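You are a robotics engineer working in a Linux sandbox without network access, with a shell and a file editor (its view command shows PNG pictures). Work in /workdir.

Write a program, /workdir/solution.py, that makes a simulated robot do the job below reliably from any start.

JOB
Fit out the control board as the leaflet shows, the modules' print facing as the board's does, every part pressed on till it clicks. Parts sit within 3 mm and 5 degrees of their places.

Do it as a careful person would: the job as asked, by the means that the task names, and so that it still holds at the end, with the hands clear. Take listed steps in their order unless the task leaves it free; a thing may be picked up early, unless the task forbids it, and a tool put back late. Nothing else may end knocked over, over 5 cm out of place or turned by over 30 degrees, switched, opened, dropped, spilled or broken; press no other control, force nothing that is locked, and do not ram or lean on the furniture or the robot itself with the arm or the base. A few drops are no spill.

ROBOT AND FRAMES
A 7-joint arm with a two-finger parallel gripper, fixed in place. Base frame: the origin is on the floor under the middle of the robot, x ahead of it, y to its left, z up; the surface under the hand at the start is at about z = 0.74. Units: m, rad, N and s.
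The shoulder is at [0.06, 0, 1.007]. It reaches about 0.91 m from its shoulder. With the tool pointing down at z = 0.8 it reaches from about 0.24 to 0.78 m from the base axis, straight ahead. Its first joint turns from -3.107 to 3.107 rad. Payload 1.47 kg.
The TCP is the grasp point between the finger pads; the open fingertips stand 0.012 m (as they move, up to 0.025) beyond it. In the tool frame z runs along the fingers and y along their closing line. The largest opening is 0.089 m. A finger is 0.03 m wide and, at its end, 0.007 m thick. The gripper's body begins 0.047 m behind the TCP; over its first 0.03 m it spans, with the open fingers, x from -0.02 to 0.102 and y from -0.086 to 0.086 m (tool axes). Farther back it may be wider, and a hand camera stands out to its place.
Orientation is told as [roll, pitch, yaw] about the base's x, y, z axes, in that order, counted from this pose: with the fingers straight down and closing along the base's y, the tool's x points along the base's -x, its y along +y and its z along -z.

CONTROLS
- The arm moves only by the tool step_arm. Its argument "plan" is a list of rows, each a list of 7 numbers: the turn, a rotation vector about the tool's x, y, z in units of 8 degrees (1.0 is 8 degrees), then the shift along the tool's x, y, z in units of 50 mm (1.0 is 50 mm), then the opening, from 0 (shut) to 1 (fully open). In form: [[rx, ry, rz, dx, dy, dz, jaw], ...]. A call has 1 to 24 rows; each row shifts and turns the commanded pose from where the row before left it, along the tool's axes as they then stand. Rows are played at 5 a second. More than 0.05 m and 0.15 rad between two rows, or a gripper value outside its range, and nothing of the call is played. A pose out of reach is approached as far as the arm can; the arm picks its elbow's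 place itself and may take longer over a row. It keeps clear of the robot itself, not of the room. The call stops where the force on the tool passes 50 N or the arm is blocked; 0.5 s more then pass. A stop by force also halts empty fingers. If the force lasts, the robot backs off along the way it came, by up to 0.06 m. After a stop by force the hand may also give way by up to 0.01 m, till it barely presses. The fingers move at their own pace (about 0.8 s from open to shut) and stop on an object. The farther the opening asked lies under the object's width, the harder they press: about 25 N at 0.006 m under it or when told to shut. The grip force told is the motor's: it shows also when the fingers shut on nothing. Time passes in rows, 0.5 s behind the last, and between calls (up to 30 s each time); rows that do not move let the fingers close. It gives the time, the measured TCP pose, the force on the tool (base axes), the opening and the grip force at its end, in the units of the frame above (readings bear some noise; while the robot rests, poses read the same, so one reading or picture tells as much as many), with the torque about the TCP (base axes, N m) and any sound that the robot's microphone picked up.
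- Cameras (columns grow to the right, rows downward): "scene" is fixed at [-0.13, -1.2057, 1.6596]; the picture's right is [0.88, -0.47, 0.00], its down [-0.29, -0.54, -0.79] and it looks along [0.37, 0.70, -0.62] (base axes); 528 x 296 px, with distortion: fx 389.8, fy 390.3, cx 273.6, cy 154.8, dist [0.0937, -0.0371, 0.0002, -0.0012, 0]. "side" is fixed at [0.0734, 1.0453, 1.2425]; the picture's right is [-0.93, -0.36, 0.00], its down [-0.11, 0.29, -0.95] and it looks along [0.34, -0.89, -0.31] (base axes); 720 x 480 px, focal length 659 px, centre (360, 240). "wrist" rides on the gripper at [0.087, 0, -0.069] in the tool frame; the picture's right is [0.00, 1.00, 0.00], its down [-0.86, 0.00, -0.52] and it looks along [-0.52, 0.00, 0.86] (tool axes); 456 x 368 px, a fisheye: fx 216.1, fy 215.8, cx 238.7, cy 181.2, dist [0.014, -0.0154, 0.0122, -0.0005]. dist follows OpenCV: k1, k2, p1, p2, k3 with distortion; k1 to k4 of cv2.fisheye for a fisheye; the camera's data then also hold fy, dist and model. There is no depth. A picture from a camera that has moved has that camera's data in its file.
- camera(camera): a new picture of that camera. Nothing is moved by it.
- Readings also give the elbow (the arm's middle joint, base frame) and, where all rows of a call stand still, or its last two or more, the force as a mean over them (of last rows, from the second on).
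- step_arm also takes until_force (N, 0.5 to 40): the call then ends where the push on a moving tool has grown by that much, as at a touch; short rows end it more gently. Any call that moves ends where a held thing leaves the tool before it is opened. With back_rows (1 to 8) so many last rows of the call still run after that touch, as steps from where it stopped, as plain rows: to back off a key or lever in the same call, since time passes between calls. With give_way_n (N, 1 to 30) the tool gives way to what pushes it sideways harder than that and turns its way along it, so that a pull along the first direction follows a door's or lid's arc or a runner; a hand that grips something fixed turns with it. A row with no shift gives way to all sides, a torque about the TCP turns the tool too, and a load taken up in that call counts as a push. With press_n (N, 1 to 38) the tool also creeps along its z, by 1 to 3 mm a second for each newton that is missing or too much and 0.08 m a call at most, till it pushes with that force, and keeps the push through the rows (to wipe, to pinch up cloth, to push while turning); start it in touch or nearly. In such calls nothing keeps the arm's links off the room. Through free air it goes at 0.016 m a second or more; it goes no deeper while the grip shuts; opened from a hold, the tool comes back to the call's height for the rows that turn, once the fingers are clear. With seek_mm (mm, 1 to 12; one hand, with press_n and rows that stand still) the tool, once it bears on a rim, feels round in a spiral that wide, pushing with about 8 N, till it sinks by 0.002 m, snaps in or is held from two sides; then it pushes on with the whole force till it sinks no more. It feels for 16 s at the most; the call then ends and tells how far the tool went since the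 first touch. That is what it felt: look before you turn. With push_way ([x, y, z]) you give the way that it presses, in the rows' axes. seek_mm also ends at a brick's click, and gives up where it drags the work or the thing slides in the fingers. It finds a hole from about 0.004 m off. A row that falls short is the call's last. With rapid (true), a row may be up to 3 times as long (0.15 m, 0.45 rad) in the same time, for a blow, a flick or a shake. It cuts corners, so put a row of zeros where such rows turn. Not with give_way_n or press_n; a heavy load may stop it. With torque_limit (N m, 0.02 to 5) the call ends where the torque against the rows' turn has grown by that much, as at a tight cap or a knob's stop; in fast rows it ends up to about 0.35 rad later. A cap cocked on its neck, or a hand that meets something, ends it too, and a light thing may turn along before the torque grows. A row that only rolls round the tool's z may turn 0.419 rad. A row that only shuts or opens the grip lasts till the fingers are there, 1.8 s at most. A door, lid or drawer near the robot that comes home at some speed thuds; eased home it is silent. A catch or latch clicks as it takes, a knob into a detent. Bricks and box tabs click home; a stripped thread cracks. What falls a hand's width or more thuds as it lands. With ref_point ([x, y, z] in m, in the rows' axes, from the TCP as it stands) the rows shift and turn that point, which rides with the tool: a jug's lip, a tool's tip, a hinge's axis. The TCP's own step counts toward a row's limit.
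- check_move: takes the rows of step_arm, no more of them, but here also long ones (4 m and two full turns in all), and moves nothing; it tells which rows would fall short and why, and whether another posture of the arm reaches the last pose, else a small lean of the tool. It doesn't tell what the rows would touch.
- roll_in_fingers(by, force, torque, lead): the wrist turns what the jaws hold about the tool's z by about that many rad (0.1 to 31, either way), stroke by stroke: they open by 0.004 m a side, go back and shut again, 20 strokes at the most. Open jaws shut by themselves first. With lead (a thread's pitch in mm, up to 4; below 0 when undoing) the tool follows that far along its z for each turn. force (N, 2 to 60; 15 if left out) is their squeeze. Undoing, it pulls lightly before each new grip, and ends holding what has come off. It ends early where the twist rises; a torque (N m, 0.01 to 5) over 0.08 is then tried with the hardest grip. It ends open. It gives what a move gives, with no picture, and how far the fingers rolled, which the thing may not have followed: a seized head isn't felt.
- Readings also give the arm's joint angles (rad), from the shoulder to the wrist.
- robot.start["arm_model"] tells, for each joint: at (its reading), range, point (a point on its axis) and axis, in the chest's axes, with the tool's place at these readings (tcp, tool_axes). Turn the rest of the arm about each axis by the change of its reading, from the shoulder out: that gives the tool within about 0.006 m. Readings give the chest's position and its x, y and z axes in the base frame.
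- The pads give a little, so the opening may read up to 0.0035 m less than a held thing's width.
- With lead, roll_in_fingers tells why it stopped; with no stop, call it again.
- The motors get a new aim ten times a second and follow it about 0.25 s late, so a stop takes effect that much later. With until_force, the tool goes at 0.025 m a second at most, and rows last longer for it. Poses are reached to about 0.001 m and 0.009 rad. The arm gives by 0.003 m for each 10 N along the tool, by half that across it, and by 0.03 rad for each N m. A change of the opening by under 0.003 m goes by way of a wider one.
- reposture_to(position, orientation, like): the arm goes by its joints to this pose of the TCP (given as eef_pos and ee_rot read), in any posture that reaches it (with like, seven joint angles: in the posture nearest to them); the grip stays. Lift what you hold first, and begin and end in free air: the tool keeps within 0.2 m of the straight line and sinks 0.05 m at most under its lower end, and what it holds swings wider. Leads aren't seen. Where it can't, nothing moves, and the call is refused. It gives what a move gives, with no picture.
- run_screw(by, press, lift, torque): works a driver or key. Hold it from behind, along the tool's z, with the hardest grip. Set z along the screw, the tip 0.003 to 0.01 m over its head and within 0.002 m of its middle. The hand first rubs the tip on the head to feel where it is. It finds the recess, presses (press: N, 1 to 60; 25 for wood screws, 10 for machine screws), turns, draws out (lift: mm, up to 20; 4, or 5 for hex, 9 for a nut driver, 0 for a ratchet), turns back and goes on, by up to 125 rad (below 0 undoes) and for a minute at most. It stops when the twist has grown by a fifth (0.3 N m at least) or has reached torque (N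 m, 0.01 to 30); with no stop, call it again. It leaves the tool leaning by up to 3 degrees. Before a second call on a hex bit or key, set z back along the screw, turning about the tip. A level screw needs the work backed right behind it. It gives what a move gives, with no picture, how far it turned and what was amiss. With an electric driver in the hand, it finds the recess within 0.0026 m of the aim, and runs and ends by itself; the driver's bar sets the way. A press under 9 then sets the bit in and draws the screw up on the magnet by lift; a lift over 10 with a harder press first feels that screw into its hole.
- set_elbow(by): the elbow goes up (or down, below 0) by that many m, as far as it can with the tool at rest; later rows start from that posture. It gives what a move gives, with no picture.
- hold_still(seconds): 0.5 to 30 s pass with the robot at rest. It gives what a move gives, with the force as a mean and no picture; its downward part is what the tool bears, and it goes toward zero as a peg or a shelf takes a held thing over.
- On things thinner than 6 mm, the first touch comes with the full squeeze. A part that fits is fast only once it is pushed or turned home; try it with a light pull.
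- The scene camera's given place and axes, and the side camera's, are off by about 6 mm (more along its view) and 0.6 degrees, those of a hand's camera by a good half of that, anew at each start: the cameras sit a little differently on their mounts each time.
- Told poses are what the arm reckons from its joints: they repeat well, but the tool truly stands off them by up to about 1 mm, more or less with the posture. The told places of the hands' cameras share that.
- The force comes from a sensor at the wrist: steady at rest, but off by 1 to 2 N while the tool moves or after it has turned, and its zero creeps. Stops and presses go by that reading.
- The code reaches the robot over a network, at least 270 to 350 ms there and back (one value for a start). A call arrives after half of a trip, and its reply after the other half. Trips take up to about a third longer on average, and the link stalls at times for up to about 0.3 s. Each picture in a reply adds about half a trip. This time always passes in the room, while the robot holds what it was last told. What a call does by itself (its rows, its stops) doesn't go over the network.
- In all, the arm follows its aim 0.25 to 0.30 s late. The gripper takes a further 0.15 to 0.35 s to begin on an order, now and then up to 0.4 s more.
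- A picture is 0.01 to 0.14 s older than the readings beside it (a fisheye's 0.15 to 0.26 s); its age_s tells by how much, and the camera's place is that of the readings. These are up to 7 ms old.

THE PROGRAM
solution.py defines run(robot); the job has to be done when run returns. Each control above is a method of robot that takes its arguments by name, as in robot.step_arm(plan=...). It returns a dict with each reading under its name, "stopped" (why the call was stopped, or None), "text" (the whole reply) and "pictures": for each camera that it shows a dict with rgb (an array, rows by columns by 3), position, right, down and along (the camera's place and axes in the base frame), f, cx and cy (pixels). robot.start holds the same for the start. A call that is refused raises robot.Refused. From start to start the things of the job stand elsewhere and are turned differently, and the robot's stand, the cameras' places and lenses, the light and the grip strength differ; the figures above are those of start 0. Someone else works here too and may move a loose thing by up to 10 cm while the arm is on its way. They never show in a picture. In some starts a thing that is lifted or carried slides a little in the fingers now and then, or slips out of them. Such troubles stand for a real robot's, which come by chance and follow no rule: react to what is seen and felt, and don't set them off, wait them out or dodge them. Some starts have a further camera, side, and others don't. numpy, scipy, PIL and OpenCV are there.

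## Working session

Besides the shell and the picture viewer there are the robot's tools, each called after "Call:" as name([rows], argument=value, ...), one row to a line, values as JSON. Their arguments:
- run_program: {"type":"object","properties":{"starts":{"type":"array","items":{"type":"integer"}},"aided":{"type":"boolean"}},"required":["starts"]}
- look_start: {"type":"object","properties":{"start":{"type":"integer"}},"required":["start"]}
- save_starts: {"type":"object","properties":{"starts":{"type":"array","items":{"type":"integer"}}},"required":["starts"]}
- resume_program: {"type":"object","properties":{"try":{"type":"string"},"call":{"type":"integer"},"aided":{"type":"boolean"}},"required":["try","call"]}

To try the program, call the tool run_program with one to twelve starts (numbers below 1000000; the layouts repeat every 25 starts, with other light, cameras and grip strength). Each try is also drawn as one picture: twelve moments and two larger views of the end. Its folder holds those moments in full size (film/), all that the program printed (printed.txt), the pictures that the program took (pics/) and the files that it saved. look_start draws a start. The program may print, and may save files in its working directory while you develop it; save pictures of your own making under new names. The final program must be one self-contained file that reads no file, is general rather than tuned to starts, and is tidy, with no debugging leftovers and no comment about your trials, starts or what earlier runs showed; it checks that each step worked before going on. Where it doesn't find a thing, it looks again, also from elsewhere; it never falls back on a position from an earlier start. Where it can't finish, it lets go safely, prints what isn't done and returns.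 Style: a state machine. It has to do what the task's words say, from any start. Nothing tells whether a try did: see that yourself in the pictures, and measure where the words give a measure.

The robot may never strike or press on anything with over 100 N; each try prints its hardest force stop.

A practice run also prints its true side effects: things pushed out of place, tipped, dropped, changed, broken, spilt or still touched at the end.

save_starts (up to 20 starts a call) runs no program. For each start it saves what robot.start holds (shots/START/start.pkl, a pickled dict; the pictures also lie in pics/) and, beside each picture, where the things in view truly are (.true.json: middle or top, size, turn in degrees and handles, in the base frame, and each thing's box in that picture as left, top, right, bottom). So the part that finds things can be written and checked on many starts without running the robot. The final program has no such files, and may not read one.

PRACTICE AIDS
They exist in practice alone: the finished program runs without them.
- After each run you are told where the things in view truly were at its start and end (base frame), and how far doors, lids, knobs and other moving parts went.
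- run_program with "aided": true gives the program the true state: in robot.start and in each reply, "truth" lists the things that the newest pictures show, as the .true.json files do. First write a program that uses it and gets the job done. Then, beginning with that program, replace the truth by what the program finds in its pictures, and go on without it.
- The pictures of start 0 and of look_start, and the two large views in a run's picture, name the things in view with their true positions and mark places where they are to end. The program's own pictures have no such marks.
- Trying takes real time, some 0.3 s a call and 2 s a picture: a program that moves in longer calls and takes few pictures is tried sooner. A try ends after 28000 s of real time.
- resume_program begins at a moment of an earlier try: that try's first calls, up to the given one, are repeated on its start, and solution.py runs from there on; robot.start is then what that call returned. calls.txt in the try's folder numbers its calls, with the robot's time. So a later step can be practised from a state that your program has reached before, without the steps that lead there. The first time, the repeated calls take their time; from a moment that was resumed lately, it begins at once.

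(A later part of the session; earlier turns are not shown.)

View /workdir/v/a.png

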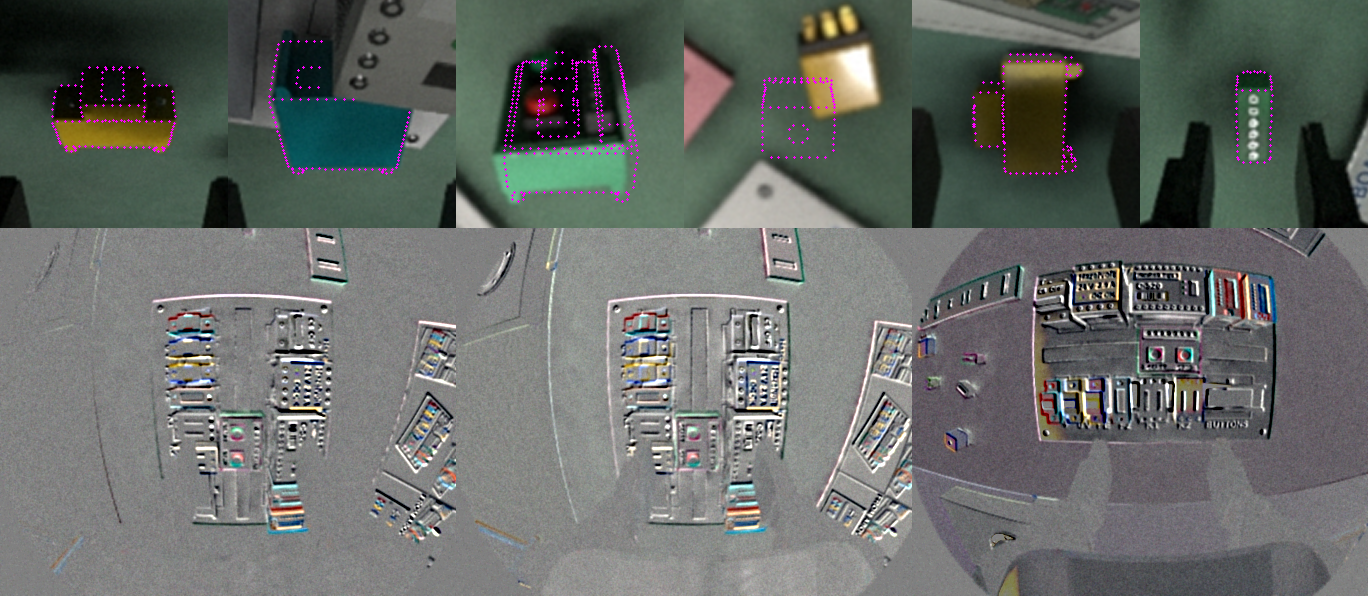

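```bash
cd /workdir; wc -l src/*.py; cat src/a_geom.py src/b_view.py
```

```text
  249 src/a_geom.py
  164 src/b_view.py
   77 src/c_shape.py
   71 src/d_parts.py
  117 src/e_fit.py
  238 src/f_find.py
  271 src/g_room.py
   74 src/h_arm.py
  381 src/i_job.py
 1642 total
import contextlib
import copy
import itertools
import math
from collections import Counter, namedtuple
from enum import Enum
from functools import cached_property, lru_cache

import cv2
import numpy as np
from scipy import ndimage
from scipy.spatial import KDTree
from scipy.spatial.transform import Rotation

MM = 1e-3
DEG = math.pi / 180
EX, EY, EZ = np.eye(3)
CORNERS = np.array(list(itertools.product((-1, 1), repeat=3)), float)
WIRE_CUBE = np.array([p for p in itertools.product(np.linspace(-1, 1, 7), repeat=3) if np.sum(np.abs(p) == 1) > 1])
HALF_TURN = np.diag([-1.0, -1.0, 1.0, 1.0])
BENCH_Z = 0.74


# --------------------------------------------------------------------------- geometry

def rot(vector):
    """Rotation matrix of a rotation vector."""
    return cv2.Rodrigues(np.asarray(vector, float))[0]


def rotvec(matrix):
    return Rotation.from_matrix(matrix[:3, :3]).as_rotvec()


def pose(position=(0, 0, 0), axes=None):
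    out = np.eye(4)
    out[:3, 3] = position
    if axes is not None:
        out[:3, :3] = axes
    return out


def inv(frame):
    return pose(-frame[:3, :3].T @ frame[:3, 3], frame[:3, :3].T)


def apply(frame, points):
    return np.asarray(points) @ frame[:3, :3].T + frame[:3, 3]


def shifted(frame, offset):
    return pose(frame[:3, 3] + offset, frame[:3, :3])


def unit(vector):
    return vector / max(np.linalg.norm(vector), 1e-12)


def heading(angle):
    return np.array([math.cos(angle), math.sin(angle), 0.0])


def azimuth(vector):
    return math.atan2(vector[1], vector[0])


def wrap(angle):
    return (angle + math.pi) % (2 * math.pi) - math.pi


def cross(a, b):
    return np.array([a[1] * b[2] - a[2] * b[1], a[2] * b[0] - a[0] * b[2], a[0] * b[1] - a[1] * b[0]])


def between(a, b, share):
    """Pose that lies a share of the straight way from a to b."""
    turn = rot(rotvec(a[:3, :3].T @ b[:3, :3]) * share)
    return pose(a[:3, 3] + share * (b[:3, 3] - a[:3, 3]), a[:3, :3] @ turn)


def apart(a, b):
    """Distance and angle between two poses."""
    return np.linalg.norm(a[:3, 3] - b[:3, 3]), np.linalg.norm(rotvec(a[:3, :3].T @ b[:3, :3]))


class Boxes:
    """A set of oriented boxes, for clearance checks."""

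    def __init__(self, frames=(), halves=()):
        self.frames = np.array(frames, float).reshape(-1, 4, 4)
        self.halves = np.array(halves, float).reshape(-1, 3)

    def __add__(self, other):
        return Boxes(np.concatenate([self.frames, other.frames]), np.concatenate([self.halves, other.halves]))

    def at(self, *frames):
        return Boxes([frame @ self.frames for frame in frames], [self.halves] * len(frames))

    def hide(self, points, eye):
        """Which points lie in or behind a box as seen from the eye."""
        back = self.frames[:, :3, :3].transpose(0, 2, 1)
        pace = 1 / (back @ (points - eye).T + 1e-12)
        middle, width = back @ (self.frames[:, :3, 3:] - eye[:, None]) * pace, self.halves[..., None] * np.abs(pace)
        enter, leave = (middle - width).max(1), (middle + width).min(1)
        return ((enter < leave) & (enter < 1) & (leave > 0)).any(0)

    def distances(self, points):
        """From each point to each box."""
        local = np.einsum("...bi,bij->...bj", points[..., None, :] - self.frames[:, :3, 3], self.frames[:, :3, :3])
        return np.linalg.norm(np.maximum(np.abs(local) - self.halves, 0), axis=-1)

    def near(self, point, distance):
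        keep = self.distances(point) < distance
        return Boxes(self.frames[keep], self.halves[keep])

    def corners(self):
        turned = (CORNERS * self.halves[:, None]) @ self.frames[:, :3, :3].transpose(0, 2, 1)
        return (turned + self.frames[:, None, :3, 3]).reshape(-1, 3)

    def lowest(self):
        return self.corners()[:, 2].min()

    def grown(self, by):
        return Boxes(self.frames, self.halves + by)

    def gap(self, other, enough=0.05):
        """Least clearance to another set by separating axes; below zero where they overlap."""
        rough = other.distances(self.frames[:, :3, 3]) - np.linalg.norm(self.halves, axis=1)[:, None]
        i, j = np.nonzero(rough < enough)
        if not len(i):
            return enough
        a = self.frames[i, :3, :3].transpose(0, 2, 1)
        b = other.frames[j, :3, :3].transpose(0, 2, 1)
        mixed = np.cross(a[:, :, None], b[:, None]).reshape(-1, 9, 3)
        length = np.linalg.norm(mixed, axis=2, keepdims=True)
        axes = np.concatenate([a, b, np.where(length > 1e-3, mixed / np.maximum(length, 1e-3), a[:, :1])], 1)
        spans = (np.abs(axes @ a.transpose(0, 2, 1)) @ self.halves[i, :, None]
                 + np.abs(axes @ b.transpose(0, 2, 1)) @ other.halves[j, :, None])
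        offsets = other.frames[j, :3, 3:] - self.frames[i, :3, 3:]
        return min(enough, float((np.abs(axes @ offsets) - spans).max(1).min()))


# --------------------------------------------------------------------------- arm and hand

SHOULDER = np.array([0.06, 0.0, 1.007])
UPPER_ARM = (0.293, 0.0525)
FOREARM = (0.3425, -0.0775)
WRIST = (0.247, 0.076)
JOINT_LOW = np.array([-2.85, -1.82, -2.85, 0.15, -2.0, -1.45, -2.85])
JOINT_HIGH = np.array([2.85, 1.85, 2.85, 3.08, 2.0, 2.90, 2.85])
ELBOW_BACK = -0.06
FULL_OPENING = 0.0888
FINGER_STEPS = ((0.0, 0.014, 0.007), (0.014, 0.036, 0.013), (0.036, 0.050, 0.025), (0.050, 0.090, 0.038))
TOOL_DOWN = np.diag([-1.0, 1.0, -1.0])


def tool_axes(facing, lean=0.0):
    """Tool axes with the camera's side toward `facing` and the fingers leaning that way."""
    return rot(EZ * (facing + math.pi)) @ TOOL_DOWN @ rot(EY * lean)


def forward(q):
    """Tool pose, elbow point and wrist point at the joint angles q."""
    axes = rot(EZ * q[0]) @ rot(EY * q[1]) @ rot(EZ * q[2])
    elbow = SHOULDER + axes @ [UPPER_ARM[1], 0, UPPER_ARM[0]]
    axes = axes @ rot(EY * q[3])
    wrist = elbow + axes @ [FOREARM[1], 0, FOREARM[0]]
    axes = axes @ rot(EZ * q[4]) @ rot(EY * q[5])
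    return pose(wrist + axes @ [-WRIST[1], 0, WRIST[0]], axes @ rot(EZ * (q[6] + math.pi))), elbow, wrist


def posture(tool, slack=0.004):
    """Elbow-up joint angles that reach a tool pose, or None."""
    upper, fore = math.hypot(*UPPER_ARM), math.hypot(*FOREARM)
    along = tool[:3, 2]
    flange = tool[:3, 3] - WRIST[0] * along - SHOULDER
    best = None
    for bend in (1, -1):
        out = unit(cross(along, cross(EZ, flange)))
        for _ in range(25):
            wrist = flange - WRIST[1] * out
            span = np.linalg.norm(wrist)
            reach = min(max(span, 0.1), upper + fore - slack)
            slope = math.atan2(math.hypot(wrist[0], wrist[1]), wrist[2])
            q2 = (slope - math.acos((upper ** 2 + reach ** 2 - fore ** 2) / (2 * upper * reach))
                  - math.atan2(UPPER_ARM[1], UPPER_ARM[0]))
            dip = (slope + math.acos((fore ** 2 + reach ** 2 - upper ** 2) / (2 * fore * reach))
                   - math.atan2(FOREARM[1], FOREARM[0]))
            q1 = azimuth(wrist)
            axis5 = math.sin(dip) * heading(q1) + math.cos(dip) * EZ
            axis6 = bend * unit(cross(axis5, along))
            change = cross(along, axis6) - out
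            out = unit(out + 0.7 * change)
            if change @ change < 1e-6:
                break
        else:
            continue
        axis4 = heading(q1 + math.pi / 2)
        q = np.array([q1, q2, 0.0, dip - q2, math.atan2(cross(axis4, axis6) @ axis5, axis4 @ axis6),
                      bend * math.acos(min(1.0, axis5 @ along)),
                      math.atan2(cross(out, tool[:3, 0]) @ along, out @ tool[:3, 0])])
        fits = np.all(q > JOINT_LOW) and np.all(q < JOINT_HIGH) and forward(q)[1][0] > ELBOW_BACK
        if fits and 0.13 < span <= upper + fore - slack and (best is None or abs(q[4]) < abs(best[4]) - 0.5):
            best = q
        if best is not None and abs(best[4]) < 1.5:
            break
    return best


def reachable(*tools):
    return all(posture(tool, 0.008) is not None for tool in tools)


def fingertip(opening):
    """How far the fingertips stand beyond the TCP at an opening."""
    return math.sqrt(0.055 ** 2 - (opening / 2 - 0.009) ** 2) - 0.030


def spanned(spans):
    spans = np.array(spans)
    return Boxes([pose(middle) for middle in spans.mean(1)], np.abs(spans[:, 1] - spans[:, 0]) / 2)


@lru_cache(64)
def fingers(opening):
    """Both fingers with their knuckles, in the tool frame."""
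    tip, half = fingertip(opening), opening / 2
    return spanned([((-0.0155, side * half, tip - back), (0.0155, side * (half + thick), tip - front))
                    for side in (1, -1) for front, back, thick in FINGER_STEPS])


@lru_cache(64)
def hand(opening):
    """The hand with its fingers, its camera and the wrist, in the tool frame."""
    return fingers(opening) + spanned([((-0.027, -0.052, -0.078), (0.027, 0.052, -0.046)),
                                       ((-0.040, -0.055, -0.160), (0.040, 0.055, -0.078)),
                                       ((-0.058, -0.020, -0.135), (-0.030, 0.020, -0.085)),
                                       ((-0.048, -0.048, -0.290), (0.048, 0.048, -0.160)),
                                       ((0.070, -0.020, -0.100), (0.116, 0.020, -0.058)),
                                       ((0.030, -0.012, -0.135), (0.095, 0.012, -0.085))])


def forearm(q):
    """A box round the forearm at the joint angles q."""
    _, elbow, wrist = forward(q)
    along = unit(wrist - elbow)
    side = unit(cross(along, elbow - SHOULDER))
    return Boxes([pose((elbow + wrist) / 2, np.array([along, side, cross(along, side)]).T)],
                 [[math.hypot(*FOREARM) / 2 + 0.04, 0.065, 0.06]])


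# --------------------------------------------------------------------------- pictures

CAMERA_MOUNT = pose([0.0871, 0.0, -0.0685], rot(-EY * 31.15 * DEG) @ rot(EZ * 90 * DEG))


def sample(image, pixels, outside=0.0, smooth=cv2.INTER_LINEAR):
    """Values of an image at an array of pixel positions."""
    flat = np.asarray(pixels, np.float32).reshape(-1, 2)
    padded = np.zeros((len(flat) // 256 + 1, 256, 2), np.float32)
    padded.reshape(-1, 2)[:len(flat)] = flat
    out = cv2.remap(image, padded, None, smooth, borderMode=cv2.BORDER_CONSTANT, borderValue=(outside,) * 4)
    return out.reshape((-1,) + image.shape[2:])[:len(flat)].reshape(np.shape(pixels)[:-1] + image.shape[2:])


def lattice(xs, ys, z=0.0):
    """Points on a level grid, indexed by x and y."""
    return np.stack(np.broadcast_arrays(np.asarray(xs)[:, None], np.asarray(ys)[None], z), -1)


class View:
    """One picture with its camera; `opening` is the gripper's for a picture from the hand."""

    def __init__(self, picture, opening=None, correction=np.eye(4)):
        axes = np.array([picture["right"], picture["down"], picture["along"]], float).T
        self.told = pose(picture["position"], Rotation.from_matrix(axes).as_matrix())
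        self.frame = self.told @ correction
        self.focal = np.array([picture["f"], picture.get("fy", picture["f"])])
        self.centre = np.array([picture["cx"], picture["cy"]])
        self.dist = [float(k) for k in picture.get("dist", np.zeros(5))]
        self.fisheye = picture.get("model") == "fisheye"
        self.rgb = np.asarray(picture["rgb"], np.float32)
        self.field = self.open = np.zeros(self.rgb.shape[:2], np.uint8)
        self.field[3:-3, 3:-3] = 1
        self.hues = None
        self.shaded = False
        if opening is not None:
            self.mask_hand(opening)

    @property
    def eye(self):
        return self.frame[:3, 3]

    @property
    def tool(self):
        return self.told @ inv(CAMERA_MOUNT)

    @cached_property
    def grain(self):
        """At each pixel the doubled direction across an edge; its length nears 1 on a clear edge."""
        tone = cv2.GaussianBlur(np.log(self.rgb + (10 if self.shaded else 25)), (0, 0), 0.7)
        dx, dy = (cv2.Sobel(tone, cv2.CV_32F, *order, scale=1 / 8) for order in ((1, 0), (0, 1)))
        xx, yy, xy = (dx * dx).mean(2), (dy * dy).mean(2), (dx * dy).mean(2)
        nearby = cv2.GaussianBlur(xx + yy, (0, 0), 1.5)
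        return np.dstack([xx - yy, 2 * xy]) / (0.8 * (xx + yy) + 0.3 * nearby + 0.03 ** 2)[..., None]

    def mask_hand(self, opening):
        """Leave out the lens's black rim, the gripper's body and the fingers."""
        rows, columns = np.indices(self.field.shape)
        across, down = (columns - self.centre[0]) / self.focal[0], (rows - self.centre[1]) / self.focal[1]
        self.field[(np.hypot(across, down) > 1.11) | (down > 0.60)] = 0
        self.open = self.field * (self.silhouettes(fingers(opening).grown(MM).at(self.tool)) == 0)

    def in_shade(self, with_fingers=False):
        """The same view, set to show a thing in the shade of the hand or between its fingers."""
        view = copy.copy(self)
        view.open, view.shaded = self.field if with_fingers else self.open, True
        vars(view).pop("grain", None)
        return view

    def silhouettes(self, boxes):
        """For each pixel the number of the highest box that covers it, counted from 1."""
        numbers = np.zeros(self.field.shape, np.uint8)
        for k in np.argsort(boxes.frames[:, 2, 3]):
            outline = self.project(apply(boxes.frames[k], WIRE_CUBE * boxes.halves[k]))
            cv2.fillConvexPoly(numbers, cv2.convexHull(outline.round().astype(np.int32)), int(k) + 1)
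        return numbers

    def project(self, points):
        local = (np.asarray(points) - self.eye) @ self.frame[:3, :3]
        k = self.dist
        side = np.maximum(np.hypot(local[..., 0], local[..., 1]), 1e-9)
        if self.fisheye:
            angle = np.minimum(np.arctan2(side, local[..., 2]), 1.6)
            s = angle * angle
            radius = angle * (1 + s * (k[0] + s * (k[1] + s * (k[2] + s * k[3]))))
        else:
            slope = np.minimum(side / np.maximum(local[..., 2], 1e-9), 1.5)
            s = slope * slope
            radius = slope * (1 + s * (k[0] + s * (k[1] + s * k[4])))
        return local[..., :2] * (radius / side)[..., None] * self.focal + self.centre

    def sees(self, points, screens=Boxes()):
        """Which points are in the picture and not behind one of the boxes."""
        seen = sample(self.open, self.project(points), smooth=cv2.INTER_NEAREST) > 0
        seen[seen] = ~screens.hide(points[seen], self.eye)
        return seen


PAINTS = {"plate": (193, 205, 190), "paper": (180, 183, 162), "pink": (215, 150, 150), "white": (200, 213, 205),
          "grey": (152, 163, 147), "metal": (145, 155, 144), "black": (56, 63, 57), "label": (48, 84, 128),
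          "slate": (105, 128, 130), "teal": (34, 138, 135), "orange": (205, 112, 38), "red": (180, 54, 45),
          "blue": (48, 82, 152), "yellow": (205, 188, 58), "amber": (225, 198, 60), "brown": (113, 89, 66),
          "cream": (228, 230, 180), "green": (80, 175, 106), "circuit": (24, 68, 40), "purple": (124, 94, 163)}


class Palette:
    """Tells how well the colour of a pixel suits a paint, under the light that the board's plate shows."""

    STEP = np.array([0.04, 0.04, 0.12])
    LOW = np.array([-1.8, -1.8, 2.4])
    SIZE = (86, 72, 30)

    def __init__(self, plate, bench):
        self.gain = PAINTS["plate"] / plate
        self.bench = bench * self.gain
        self.chance = np.random.default_rng(0).normal(size=(5, 20000, 3))
        level, shade = self.chance[:2, :, :1]
        self.ground = self.density(self.bench * np.exp(0.2 * level - 0.45 * np.maximum(shade - 0.6, 0)), 0.008)
        self.tables = {}

    def cells(self, rgb):
        tone = np.log(np.maximum(rgb, 0) + 12)
        place = np.stack([tone[..., 0] - tone[..., 1], tone[..., 2] - tone[..., 1], tone.mean(-1)], -1)
        return np.ravel_multi_index(np.moveaxis(((place - self.LOW) / self.STEP).astype(int), -1, 0), self.SIZE, "clip")

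    def density(self, colours, cast):
        colours = np.minimum(colours * (1 + cast * self.chance[3]) + 1.2 * self.chance[4], 255 * self.gain)
        counts = np.bincount(self.cells(colours), minlength=math.prod(self.SIZE)) / len(colours)
        return ndimage.gaussian_filter(counts.reshape(self.SIZE), 0.4 + 20 * cast).ravel()

    def table(self, paint, lit):
        """Faces that look up are lit and may glare; the others are dim and take on the bench's colour."""
        if (paint, lit) not in self.tables:
            level, gloss, bounce = self.chance[:3, :, :1]
            if paint == "bench":
                likely, other = self.ground, 2e-4
            elif lit:
                colours = (PAINTS[paint] * np.exp(0.17 * level - 0.04)) ** 2.2 + (30 * np.exp(gloss)) ** 2.2
                likely, other = self.density(colours ** (1 / 2.2), 0.02), self.ground + 6e-5
            else:
                tint = (self.bench / self.bench[1]) ** np.clip(0.45 - 0.25 * level + 0.25 * bounce, 0, 1.5)
                colours = PAINTS[paint] * np.exp(0.38 * level - 0.88) * tint + 3 * gloss - 1
                likely, other = self.density(colours, 0.035), self.ground + 3e-5
            self.tables[paint, lit] = (likely / (likely + other)).astype(np.float32)
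        return self.tables[paint, lit]

    def hues(self, view):
        if view.hues is None:
            view.hues = self.cells(cv2.GaussianBlur(view.rgb, (0, 0), 0.7) * self.gain).astype(np.float32)
        return view.hues

    def suits(self, view, pixels, paint, lit=True):
        """From 0 to 1 for each pixel."""
        table = np.maximum(self.table(paint, True), self.table(paint, False)) if view.shaded else self.table(paint, lit)
        return table[sample(self.hues(view), pixels, smooth=cv2.INTER_NEAREST).astype(int)]

    def stands_out(self, view, looks, backdrop, damping):
        """Image of how well one of some (paint, lit) pairs suits, damped on backdrops that have that colour anyway."""
        suits = np.max([self.table(*look) for look in looks], 0)[self.hues(view).astype(int)]
        usual = np.bincount(backdrop.ravel(), (suits * view.open).ravel()) / (
            np.bincount(backdrop.ravel(), view.open.ravel()) + 1)
        return suits * np.r_[1, 1 - damping * np.minimum(2.5 * usual[1:], 1)].astype(np.float32)[backdrop]
```

```bash
cd /workdir; cat src/c_shape.py src/d_parts.py src/e_fit.py
```

```text
# --------------------------------------------------------------------------- shapes

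Block = namedtuple("Block", "paint middle half bevel")


def block(paint, width, depth, low, high=None, x=0.0, y=0.0, bevel=0.0):
    """A painted box, in mm; without a top it is a flat patch of print or the mouth of a socket."""
    high = low if high is None else high
    return Block(paint, np.array([x, y, (low + high) / 2]) * MM, np.array([width, depth, high - low]) / 2 * MM,
                 bevel * MM)


def spread(half, pitch):
    """Evenly spaced places between -half and half."""
    count = max(1, round(2 * half / pitch))
    return (2 * np.arange(count) + 1 - count) * half / count


class Shape:
    """A thing made of blocks, with sample points on its edges and faces.

    Its origin is the middle of its foot, its first block is its body, and `telltale` is the block whose colour
    shows best from above."""

    def __init__(self, *blocks, pitch=0.003, telltale=0):
        self.blocks, self.body, self.telltale = blocks, blocks[0], blocks[telltale]
        solid = [b for b in blocks if b.half[2] > 0]
        patches = [b for b in blocks if b.half[2] == 0]
        self.boxes = Boxes([pose(b.middle) for b in solid], [b.half for b in solid])
        self.core, self.hull = self.boxes.grown(-0.15 * MM), self.boxes.grown(0.7 * pitch)
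        self.corners = self.boxes.corners()
        low, high = self.corners.min(0), self.corners.max(0)
        self.middle, self.half = (low + high) / 2, (high - low) / 2
        edges, faces = [], []
        for b in blocks:
            flat = b.half[2] == 0
            for along, u, v in ((EX, EY, EZ), (EY, EX, EZ), (EZ, EX, EY)):
                for n1, n2 in itertools.product((u, -u), (v,) if flat else (v, -v)):
                    edges += [(b.middle + b.half * (n1 + n2) + s * along, along, n1, n2, b.bevel, b.paint == "line")
                              for s in spread(b.half @ along - b.bevel, pitch) if b.half @ along > 0]
                for normal in (along, -along):
                    faces += [(b.middle + b.half * normal + s * u + t * v, normal, b)
                              for s in spread(b.half @ u, 2 * pitch) for t in spread(b.half @ v, 2 * pitch)
                              if b.paint in PAINTS and (normal[2] > 0 or not flat)]
        faces = [(point, normal, b.paint) for point, normal, b in faces if not any(
            np.all(np.abs(point - o.middle) < o.half + 1.1 * MM) for o in patches if o.half[0] < b.half[0])]
        self.edges = [np.array(column) for column in zip(*edges)]
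        self.faces = [np.array(column) for column in zip(*faces)]
        self.halo = self.edges[0] + 1.3 * pitch * (self.edges[2] + self.edges[3])

    def outline(self, eye):
        """Edge points seen from a place in the shape's frame, their directions, and which are printed lines."""
        seen = ~self.core.hide(self.edges[0], eye)
        points, along, n1, n2, bevel, printed = (column[seen] for column in self.edges)
        a, b = (np.sum((eye - points) * n, 1, keepdims=True) for n in (n1, n2))
        bulge = np.where(a * b > 0, (n1 + n2) / math.sqrt(2), (abs(b) * n1 + abs(a) * n2) / (np.hypot(a, b) + 1e-9))
        return points + bevel[:, None] * (bulge - n1 - n2), along, printed

    def surface(self, eye):
        """Face points seen from a place in the shape's frame, their normals, paints, and how squarely they show."""
        points, normals, paints = self.faces
        square = np.sum((eye - points) * normals, 1) / np.linalg.norm(eye - points, axis=1)
        seen = square > 0.15
        seen[seen] = ~self.core.hide(points[seen], eye)
        return points[seen], normals[seen], paints[seen], square[seen]

    def surround(self, eye):
        """Points that show just outside the shape."""
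        return self.halo[~self.hull.hide(eye + 3 * (self.halo - eye), eye)]

    def resting(self, up, spot, yaw=0.0):
        """Pose of the shape with its direction `up` upward and its middle over a spot on a level surface."""
        level = unit(EY - up * up[1]) if abs(up[1]) < 0.9 else unit(EX - up * up[0])
        axes = rot(EZ * yaw) @ np.array([cross(level, up), level, up])
        return pose(spot + EZ * np.max((self.middle - self.corners) @ up) - axes @ self.middle, axes)


# --------------------------------------------------------------------------- the kit, as the leaflet shows it

def module(paint, width, height, *details, bevel=0.3, telltale=0):
    """A rail module: a body on two lips, of which the far one is notched for the board's key peg."""
    stub = width / 2 - 4.5
    return Shape(block(paint, width, 50, 5.5, height, bevel=bevel), block(paint, width - 1, 4.4, 0, 5.5, y=-21.2),
                 *[block(paint, stub, 4.4, 0, 5.5, x=side * (4 + stub / 2), y=21.2) for side in (-1, 1)], *details,
                 telltale=telltale)


def terminal(paint):
    return module(paint, 18, 31, block(paint, 18, 24, 31, 43.1, bevel=1), block("white", 14, 8, 43.8), bevel=1.2)


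def io_module(paint):
    return module(paint, 30, 57.1, block("any", 10, 31.3, 57.1, x=4.3))


def relay_base(paint):
    return module(paint, 32, 27, *[block("any", 3.6, 21.3, 27, x=x) for x in (-7, 7)])


BREAKER = module("white", 36, 48.7, block("white", 36, 28, 48.7, 62.7, bevel=1.2),
                 block("black", 29.6, 6.8, 62.7, 69.3, y=-7.4, bevel=1), bevel=1.2)
SUPPLY = module("metal", 46, 71.1, block("label", 43.6, 32, 71.5), block("lettering", 36, 5.6, 71.5, y=10.7),
                block("lettering", 22, 4.8, 71.5, x=7, y=-10.6), bevel=1.2, telltale=4)
LOGIC = module("grey", 70, 61, block("any", 7.3, 14.3, 61, x=23), block("slate", 42, 8.8, 61.3, x=-11, y=11.2),
               block("white", 27.8, 8.7, 61.3, x=-16.7, y=-10.4))
FUSE_BASE = module("brown", 20, 31, block("any", 9.3, 25.3, 31))
BUTTONS = module("green", 66, 27, block("circuit", 62.7, 45, 28), block("black", 58, 10.6, 27, 38, y=16.6, bevel=1),
                 *[block("black", 15.4, 15.4, 27, 33.8, x=x, y=-4.8) for x in (-15.2, 15.2)],
                 block("green", 11.6, 11.6, 31, 40.4, x=-15.2, y=-4.8, bevel=3),
                 block("red", 11.6, 11.6, 31, 40.4, x=15.2, y=-4.8, bevel=3), bevel=1.2, telltale=-1)
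PLUG = Shape(block("green", 14, 35, 6.8, 24.7, bevel=1), block("green", 8.8, 30, 0, 6.8))
MEMORY = Shape(block("purple", 10, 20, 6.8, 30.7, bevel=2), block("metal", 6, 13.4, 0, 6.8), pitch=0.002)
RELAY = Shape(block("amber", 23.2, 29, 10.7, 40.7, bevel=1.8), block("black", 24, 29.8, 6.8, 10.7, bevel=0.5),
              *[block("any", 2, 20, 0, 6.8, x=x) for x in (-7, 7)], block("any", 7.4, 7.4, 41.1))
FUSE = Shape(block("black", 14, 30, 6.8, 26.7, bevel=1.2), block("black", 8, 24, 0, 6.8), block("grey", 4, 20, 27))

Item = namedtuple("Item", "name shape host place")
KIT = (Item("circuit breaker", BREAKER, None, (-104, 56, 14)),
       Item("power supply", SUPPLY, None, (-55, 56, 14)),
       Item("logic controller", LOGIC, None, (11, 56, 14)),
       Item("input module", io_module("teal"), None, (69, 56, 14)),
       Item("output module", io_module("orange"), None, (107, 56, 14)),
       Item("red terminal", terminal("red"), None, (-117, -56, 14)),
       Item("blue terminal", terminal("blue"), None, (-91, -56, 14)),
       Item("yellow terminal", terminal("yellow"), None, (-65, -56, 14)),
       Item("fuse base", FUSE_BASE, None, (-38, -56, 14)),
       Item("black relay base", relay_base("black"), None, (-4, -56, 14)),
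       Item("cream relay base", relay_base("cream"), None, (36, -56, 14)),
       Item("button board", BUTTONS, None, (93, -56, 14)),
       Item("input plug", PLUG, "input module", (4.3, 0, 50.3)),
       Item("output plug", PLUG, "output module", (4.3, 0, 50.3)),
       Item("memory module", MEMORY, "logic controller", (23, 0, 54.3)),
       Item("relay K1", RELAY, "black relay base", (0, 0, 20.3)),
       Item("relay K2", RELAY, "cream relay base", (0, 0, 20.3)),
       Item("fuse", FUSE, "fuse base", (0, 0, 24.3)))
ITEMS = {item.name: item for item in KIT}
KEYED_ONLY = [item for item in KIT if item.name.endswith(("terminal", "base"))]

BOARD = Shape(block("plate", 320, 230, 0, 12, bevel=1.3), block("any", 280, 18, 12, 21.8, bevel=0.6),
              *[block("any", 284, 35, 12, 19.4, y=y) for y in (-56, 56)],
              *[block("line", 2 * item.shape.half[0] / MM, 56, 12, x=item.place[0], y=item.place[1])
                for item in KIT if not item.host], pitch=0.005)
STRIP = Shape(block("pink", 264, 50, 0, 14), pitch=0.006)
LEAFLET = Shape(block("paper", 420, 2, 6, 305), pitch=0.015)
LEAFLET_LEAN = pose(axes=rot(-EX * 30 * DEG))
LEAFLET_STAND = Boxes([pose([0, 0.07, 0.153])], [[0.212, 0.072, 0.155]])


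# --------------------------------------------------------------------------- fitting shapes to edges

def trace(shape, frame, view, screens):
    """The edge points of a shape that a view shows, with their pixels and normals in the picture."""
    points, along, printed = shape.outline(apply(inv(frame), view.eye))
    points = apply(frame, points)
    pixels = view.project(points)
    tangents = view.project(points + along @ frame[:3, :3].T * MM) - pixels
    length = np.linalg.norm(tangents, axis=1)
    scale = view.focal[0] * MM / np.linalg.norm(points - view.eye, axis=1)
    keep = view.sees(points, screens) & (length > 0.3 * scale)
    return points[keep], pixels[keep], tangents[keep, ::-1] * (1, -1) / length[keep, None], printed[keep]


def nearest_edges(view, pixels, normals, printed, radius):
    """Distance along each normal to the likeliest edge or dark line, and how clear that is (0 to 1)."""
    steps = np.arange(-round(4 * radius) - 4, round(4 * radius) + 5) * 0.5
    spots = pixels[:, None] + steps[:, None] * normals[:, None]
    aside = (normals[:, ::-1] * (1, -1))[:, None]
    profile = sum(sample(view.rgb, spots + k * aside, smooth=cv2.INTER_CUBIC) for k in (-1.2, 0, 1.2)) / 3
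    grey = profile.mean(2)
    rise = np.linalg.norm(profile[:, 4:-2] + profile[:, 5:-1] - profile[:, 2:-4] - profile[:, 1:-5], axis=2) / 3
    trough = grey[:, 6:] + grey[:, :-6] - 2 * grey[:, 3:-3]
    response = np.where(printed[:, None], np.maximum(trough, 0), rise)
    before, here, after = response[:, :-2], response[:, 1:-1], response[:, 2:]
    faint = (2.5 if view.shaded else 5) + 0.06 * grey[:, 4:-4]
    clarity = here ** 2 / (here ** 2 + faint ** 2) * (here >= before) * (here > after)
    clarity *= sample(view.open, spots[:, 4:-4], smooth=cv2.INTER_NEAREST)
    pick = np.arange(len(pixels)), np.argmax(clarity * here ** 0.25 * np.exp(-0.5 * (steps[4:-4] / radius) ** 2), 1)
    fine = 0.25 * (after[pick] - before[pick]) / np.maximum(2 * here[pick] - before[pick] - after[pick], 1e-6)
    return steps[4:-4][pick[1]] + np.clip(fine, -0.25, 0.25), clarity[pick]


def freedom(shift, turn, axes=np.eye(3)):
    """How far a pose may be off, in mm along and in degrees about the given axes, as rows of twists."""
    return np.kron(np.eye(2), axes.T) * np.r_[np.multiply(shift, MM), np.multiply(turn, DEG)][:, None]


def twisted(frame, twist, centre):
    turn = rot(twist[3:])
    return pose(centre + twist[:3] - turn @ centre, turn) @ frame


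def fit(shape, start, views, moves, screens=Boxes(), radii=(3, 2, 2, 1.4, 1, 1), mount=np.zeros((0, 6))):
    """Move a shape until its edges lie on those in the pictures. Gives its pose and the share of edges found.

    With `mount`, the camera's seat on the hand is solved for as well and the views are corrected."""
    centre, count = apply(start, shape.middle), len(moves)
    state, frame, found = np.zeros(count + len(mount)), start, 0.0
    for radius in radii:
        slopes, offsets, clarities = [np.zeros((0, len(state)))], [np.zeros(0)], [np.zeros(0)]
        for view in views:
            points, pixels, normals, printed = trace(shape, frame, view, screens)
            offset, clarity = nearest_edges(view, pixels, normals, printed, radius)
            pull = np.stack([np.sum((view.project(points + axis * 1e-5) - pixels) * normals, 1) * 1e5
                             for axis in np.eye(3)], 1)
            axes = view.frame[:3, :3]
            slopes.append(np.c_[np.c_[pull, np.cross(points - apply(frame, shape.middle), pull)] @ moves.T,
                                -np.c_[pull @ axes, np.cross(points - view.eye, pull) @ axes] @ mount.T])
            offsets.append(offset)
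            clarities.append(clarity)
        slope, offset, clarity = (np.concatenate(column) for column in (slopes, offsets, clarities))
        change = np.zeros(len(state))
        for _ in range(4):
            miss = offset - slope @ change
            weight = clarity / (1 + (miss / (0.7 * radius)) ** 2) ** 2
            change = np.linalg.solve(slope.T @ (slope * weight[:, None]) + np.eye(len(state)),
                                     slope.T @ (weight * offset) - state)
        state += change
        found = float(clarity @ np.exp(-0.5 * (miss / 0.7) ** 2) / (len(miss) + 5))
        frame = twisted(start, state[:count] @ moves, centre)
        if len(mount):
            for view in views:
                view.frame = view.told @ twisted(np.eye(4), state[count:] @ mount, np.zeros(3))
    return frame, found


def calibrate(board, views):
    """The board's pose, the share of its edges found, and the correction for the camera's seat on the hand."""
    for view in views:
        view.frame = view.told
    board, found = fit(BOARD, board, views, freedom((20, 20, 0.2), (0.05, 0.05, 5)), radii=(3, 3, 2, 2, 1.4, 1, 1),
                       mount=freedom((3, 3, 7), (0.4, 0.4, 0.4)))
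    return board, found, inv(views[0].told) @ views[0].frame


def disc(radius, step):
    """Level offsets within a radius."""
    span = np.arange(-(radius // step), radius // step + 1) * step
    offsets = lattice(span, span).reshape(-1, 3)
    return offsets[np.linalg.norm(offsets, axis=1) <= radius]


def ball(radius, step):
    offsets = np.concatenate([disc(radius, step) + k * step * EZ for k in np.arange(-(radius // step), radius // step + 1)])
    return offsets[np.linalg.norm(offsets, axis=1) <= radius]


def sight_board(view, cell=0.005):
    """Rough pose of the board in one picture, and how well it matches (1 at best)."""
    xs, ys = np.arange(-0.3, 1.1, cell), np.arange(-1.0, 1.0, cell)
    plan = np.log(sample(view.rgb[..., 0], view.project(lattice(xs, ys, BENCH_Z + 0.014))) + 30)
    span = np.arange(-40, 41) * cell
    best = (0.0, None)
    for yaw in np.arange(-90, 90, 3) * DEG:
        x, y, _ = np.abs(lattice(span, span) @ rot(EZ * yaw)).transpose(2, 0, 1)
        pattern = ((x < 0.16) & (y < 0.115)) - 1.3 * ((x < 0.143) & (np.abs(y - 0.056) < 0.0175))
        match = cv2.matchTemplate(plan, pattern.astype(np.float32), cv2.TM_CCOEFF_NORMED)
        i, j = np.unravel_index(match.argmax(), match.shape)
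        if match[i, j] > best[0]:
            best = (float(match[i, j]), pose([xs[i + 40], ys[j + 40], BENCH_Z], rot(EZ * yaw)))
    match, board = best
    if board is not None and board[:3, 1] @ (board[:3, 3] - SHOULDER) < 0:
        board = board @ pose(axes=rot(EZ * math.pi))
    return match, board
```

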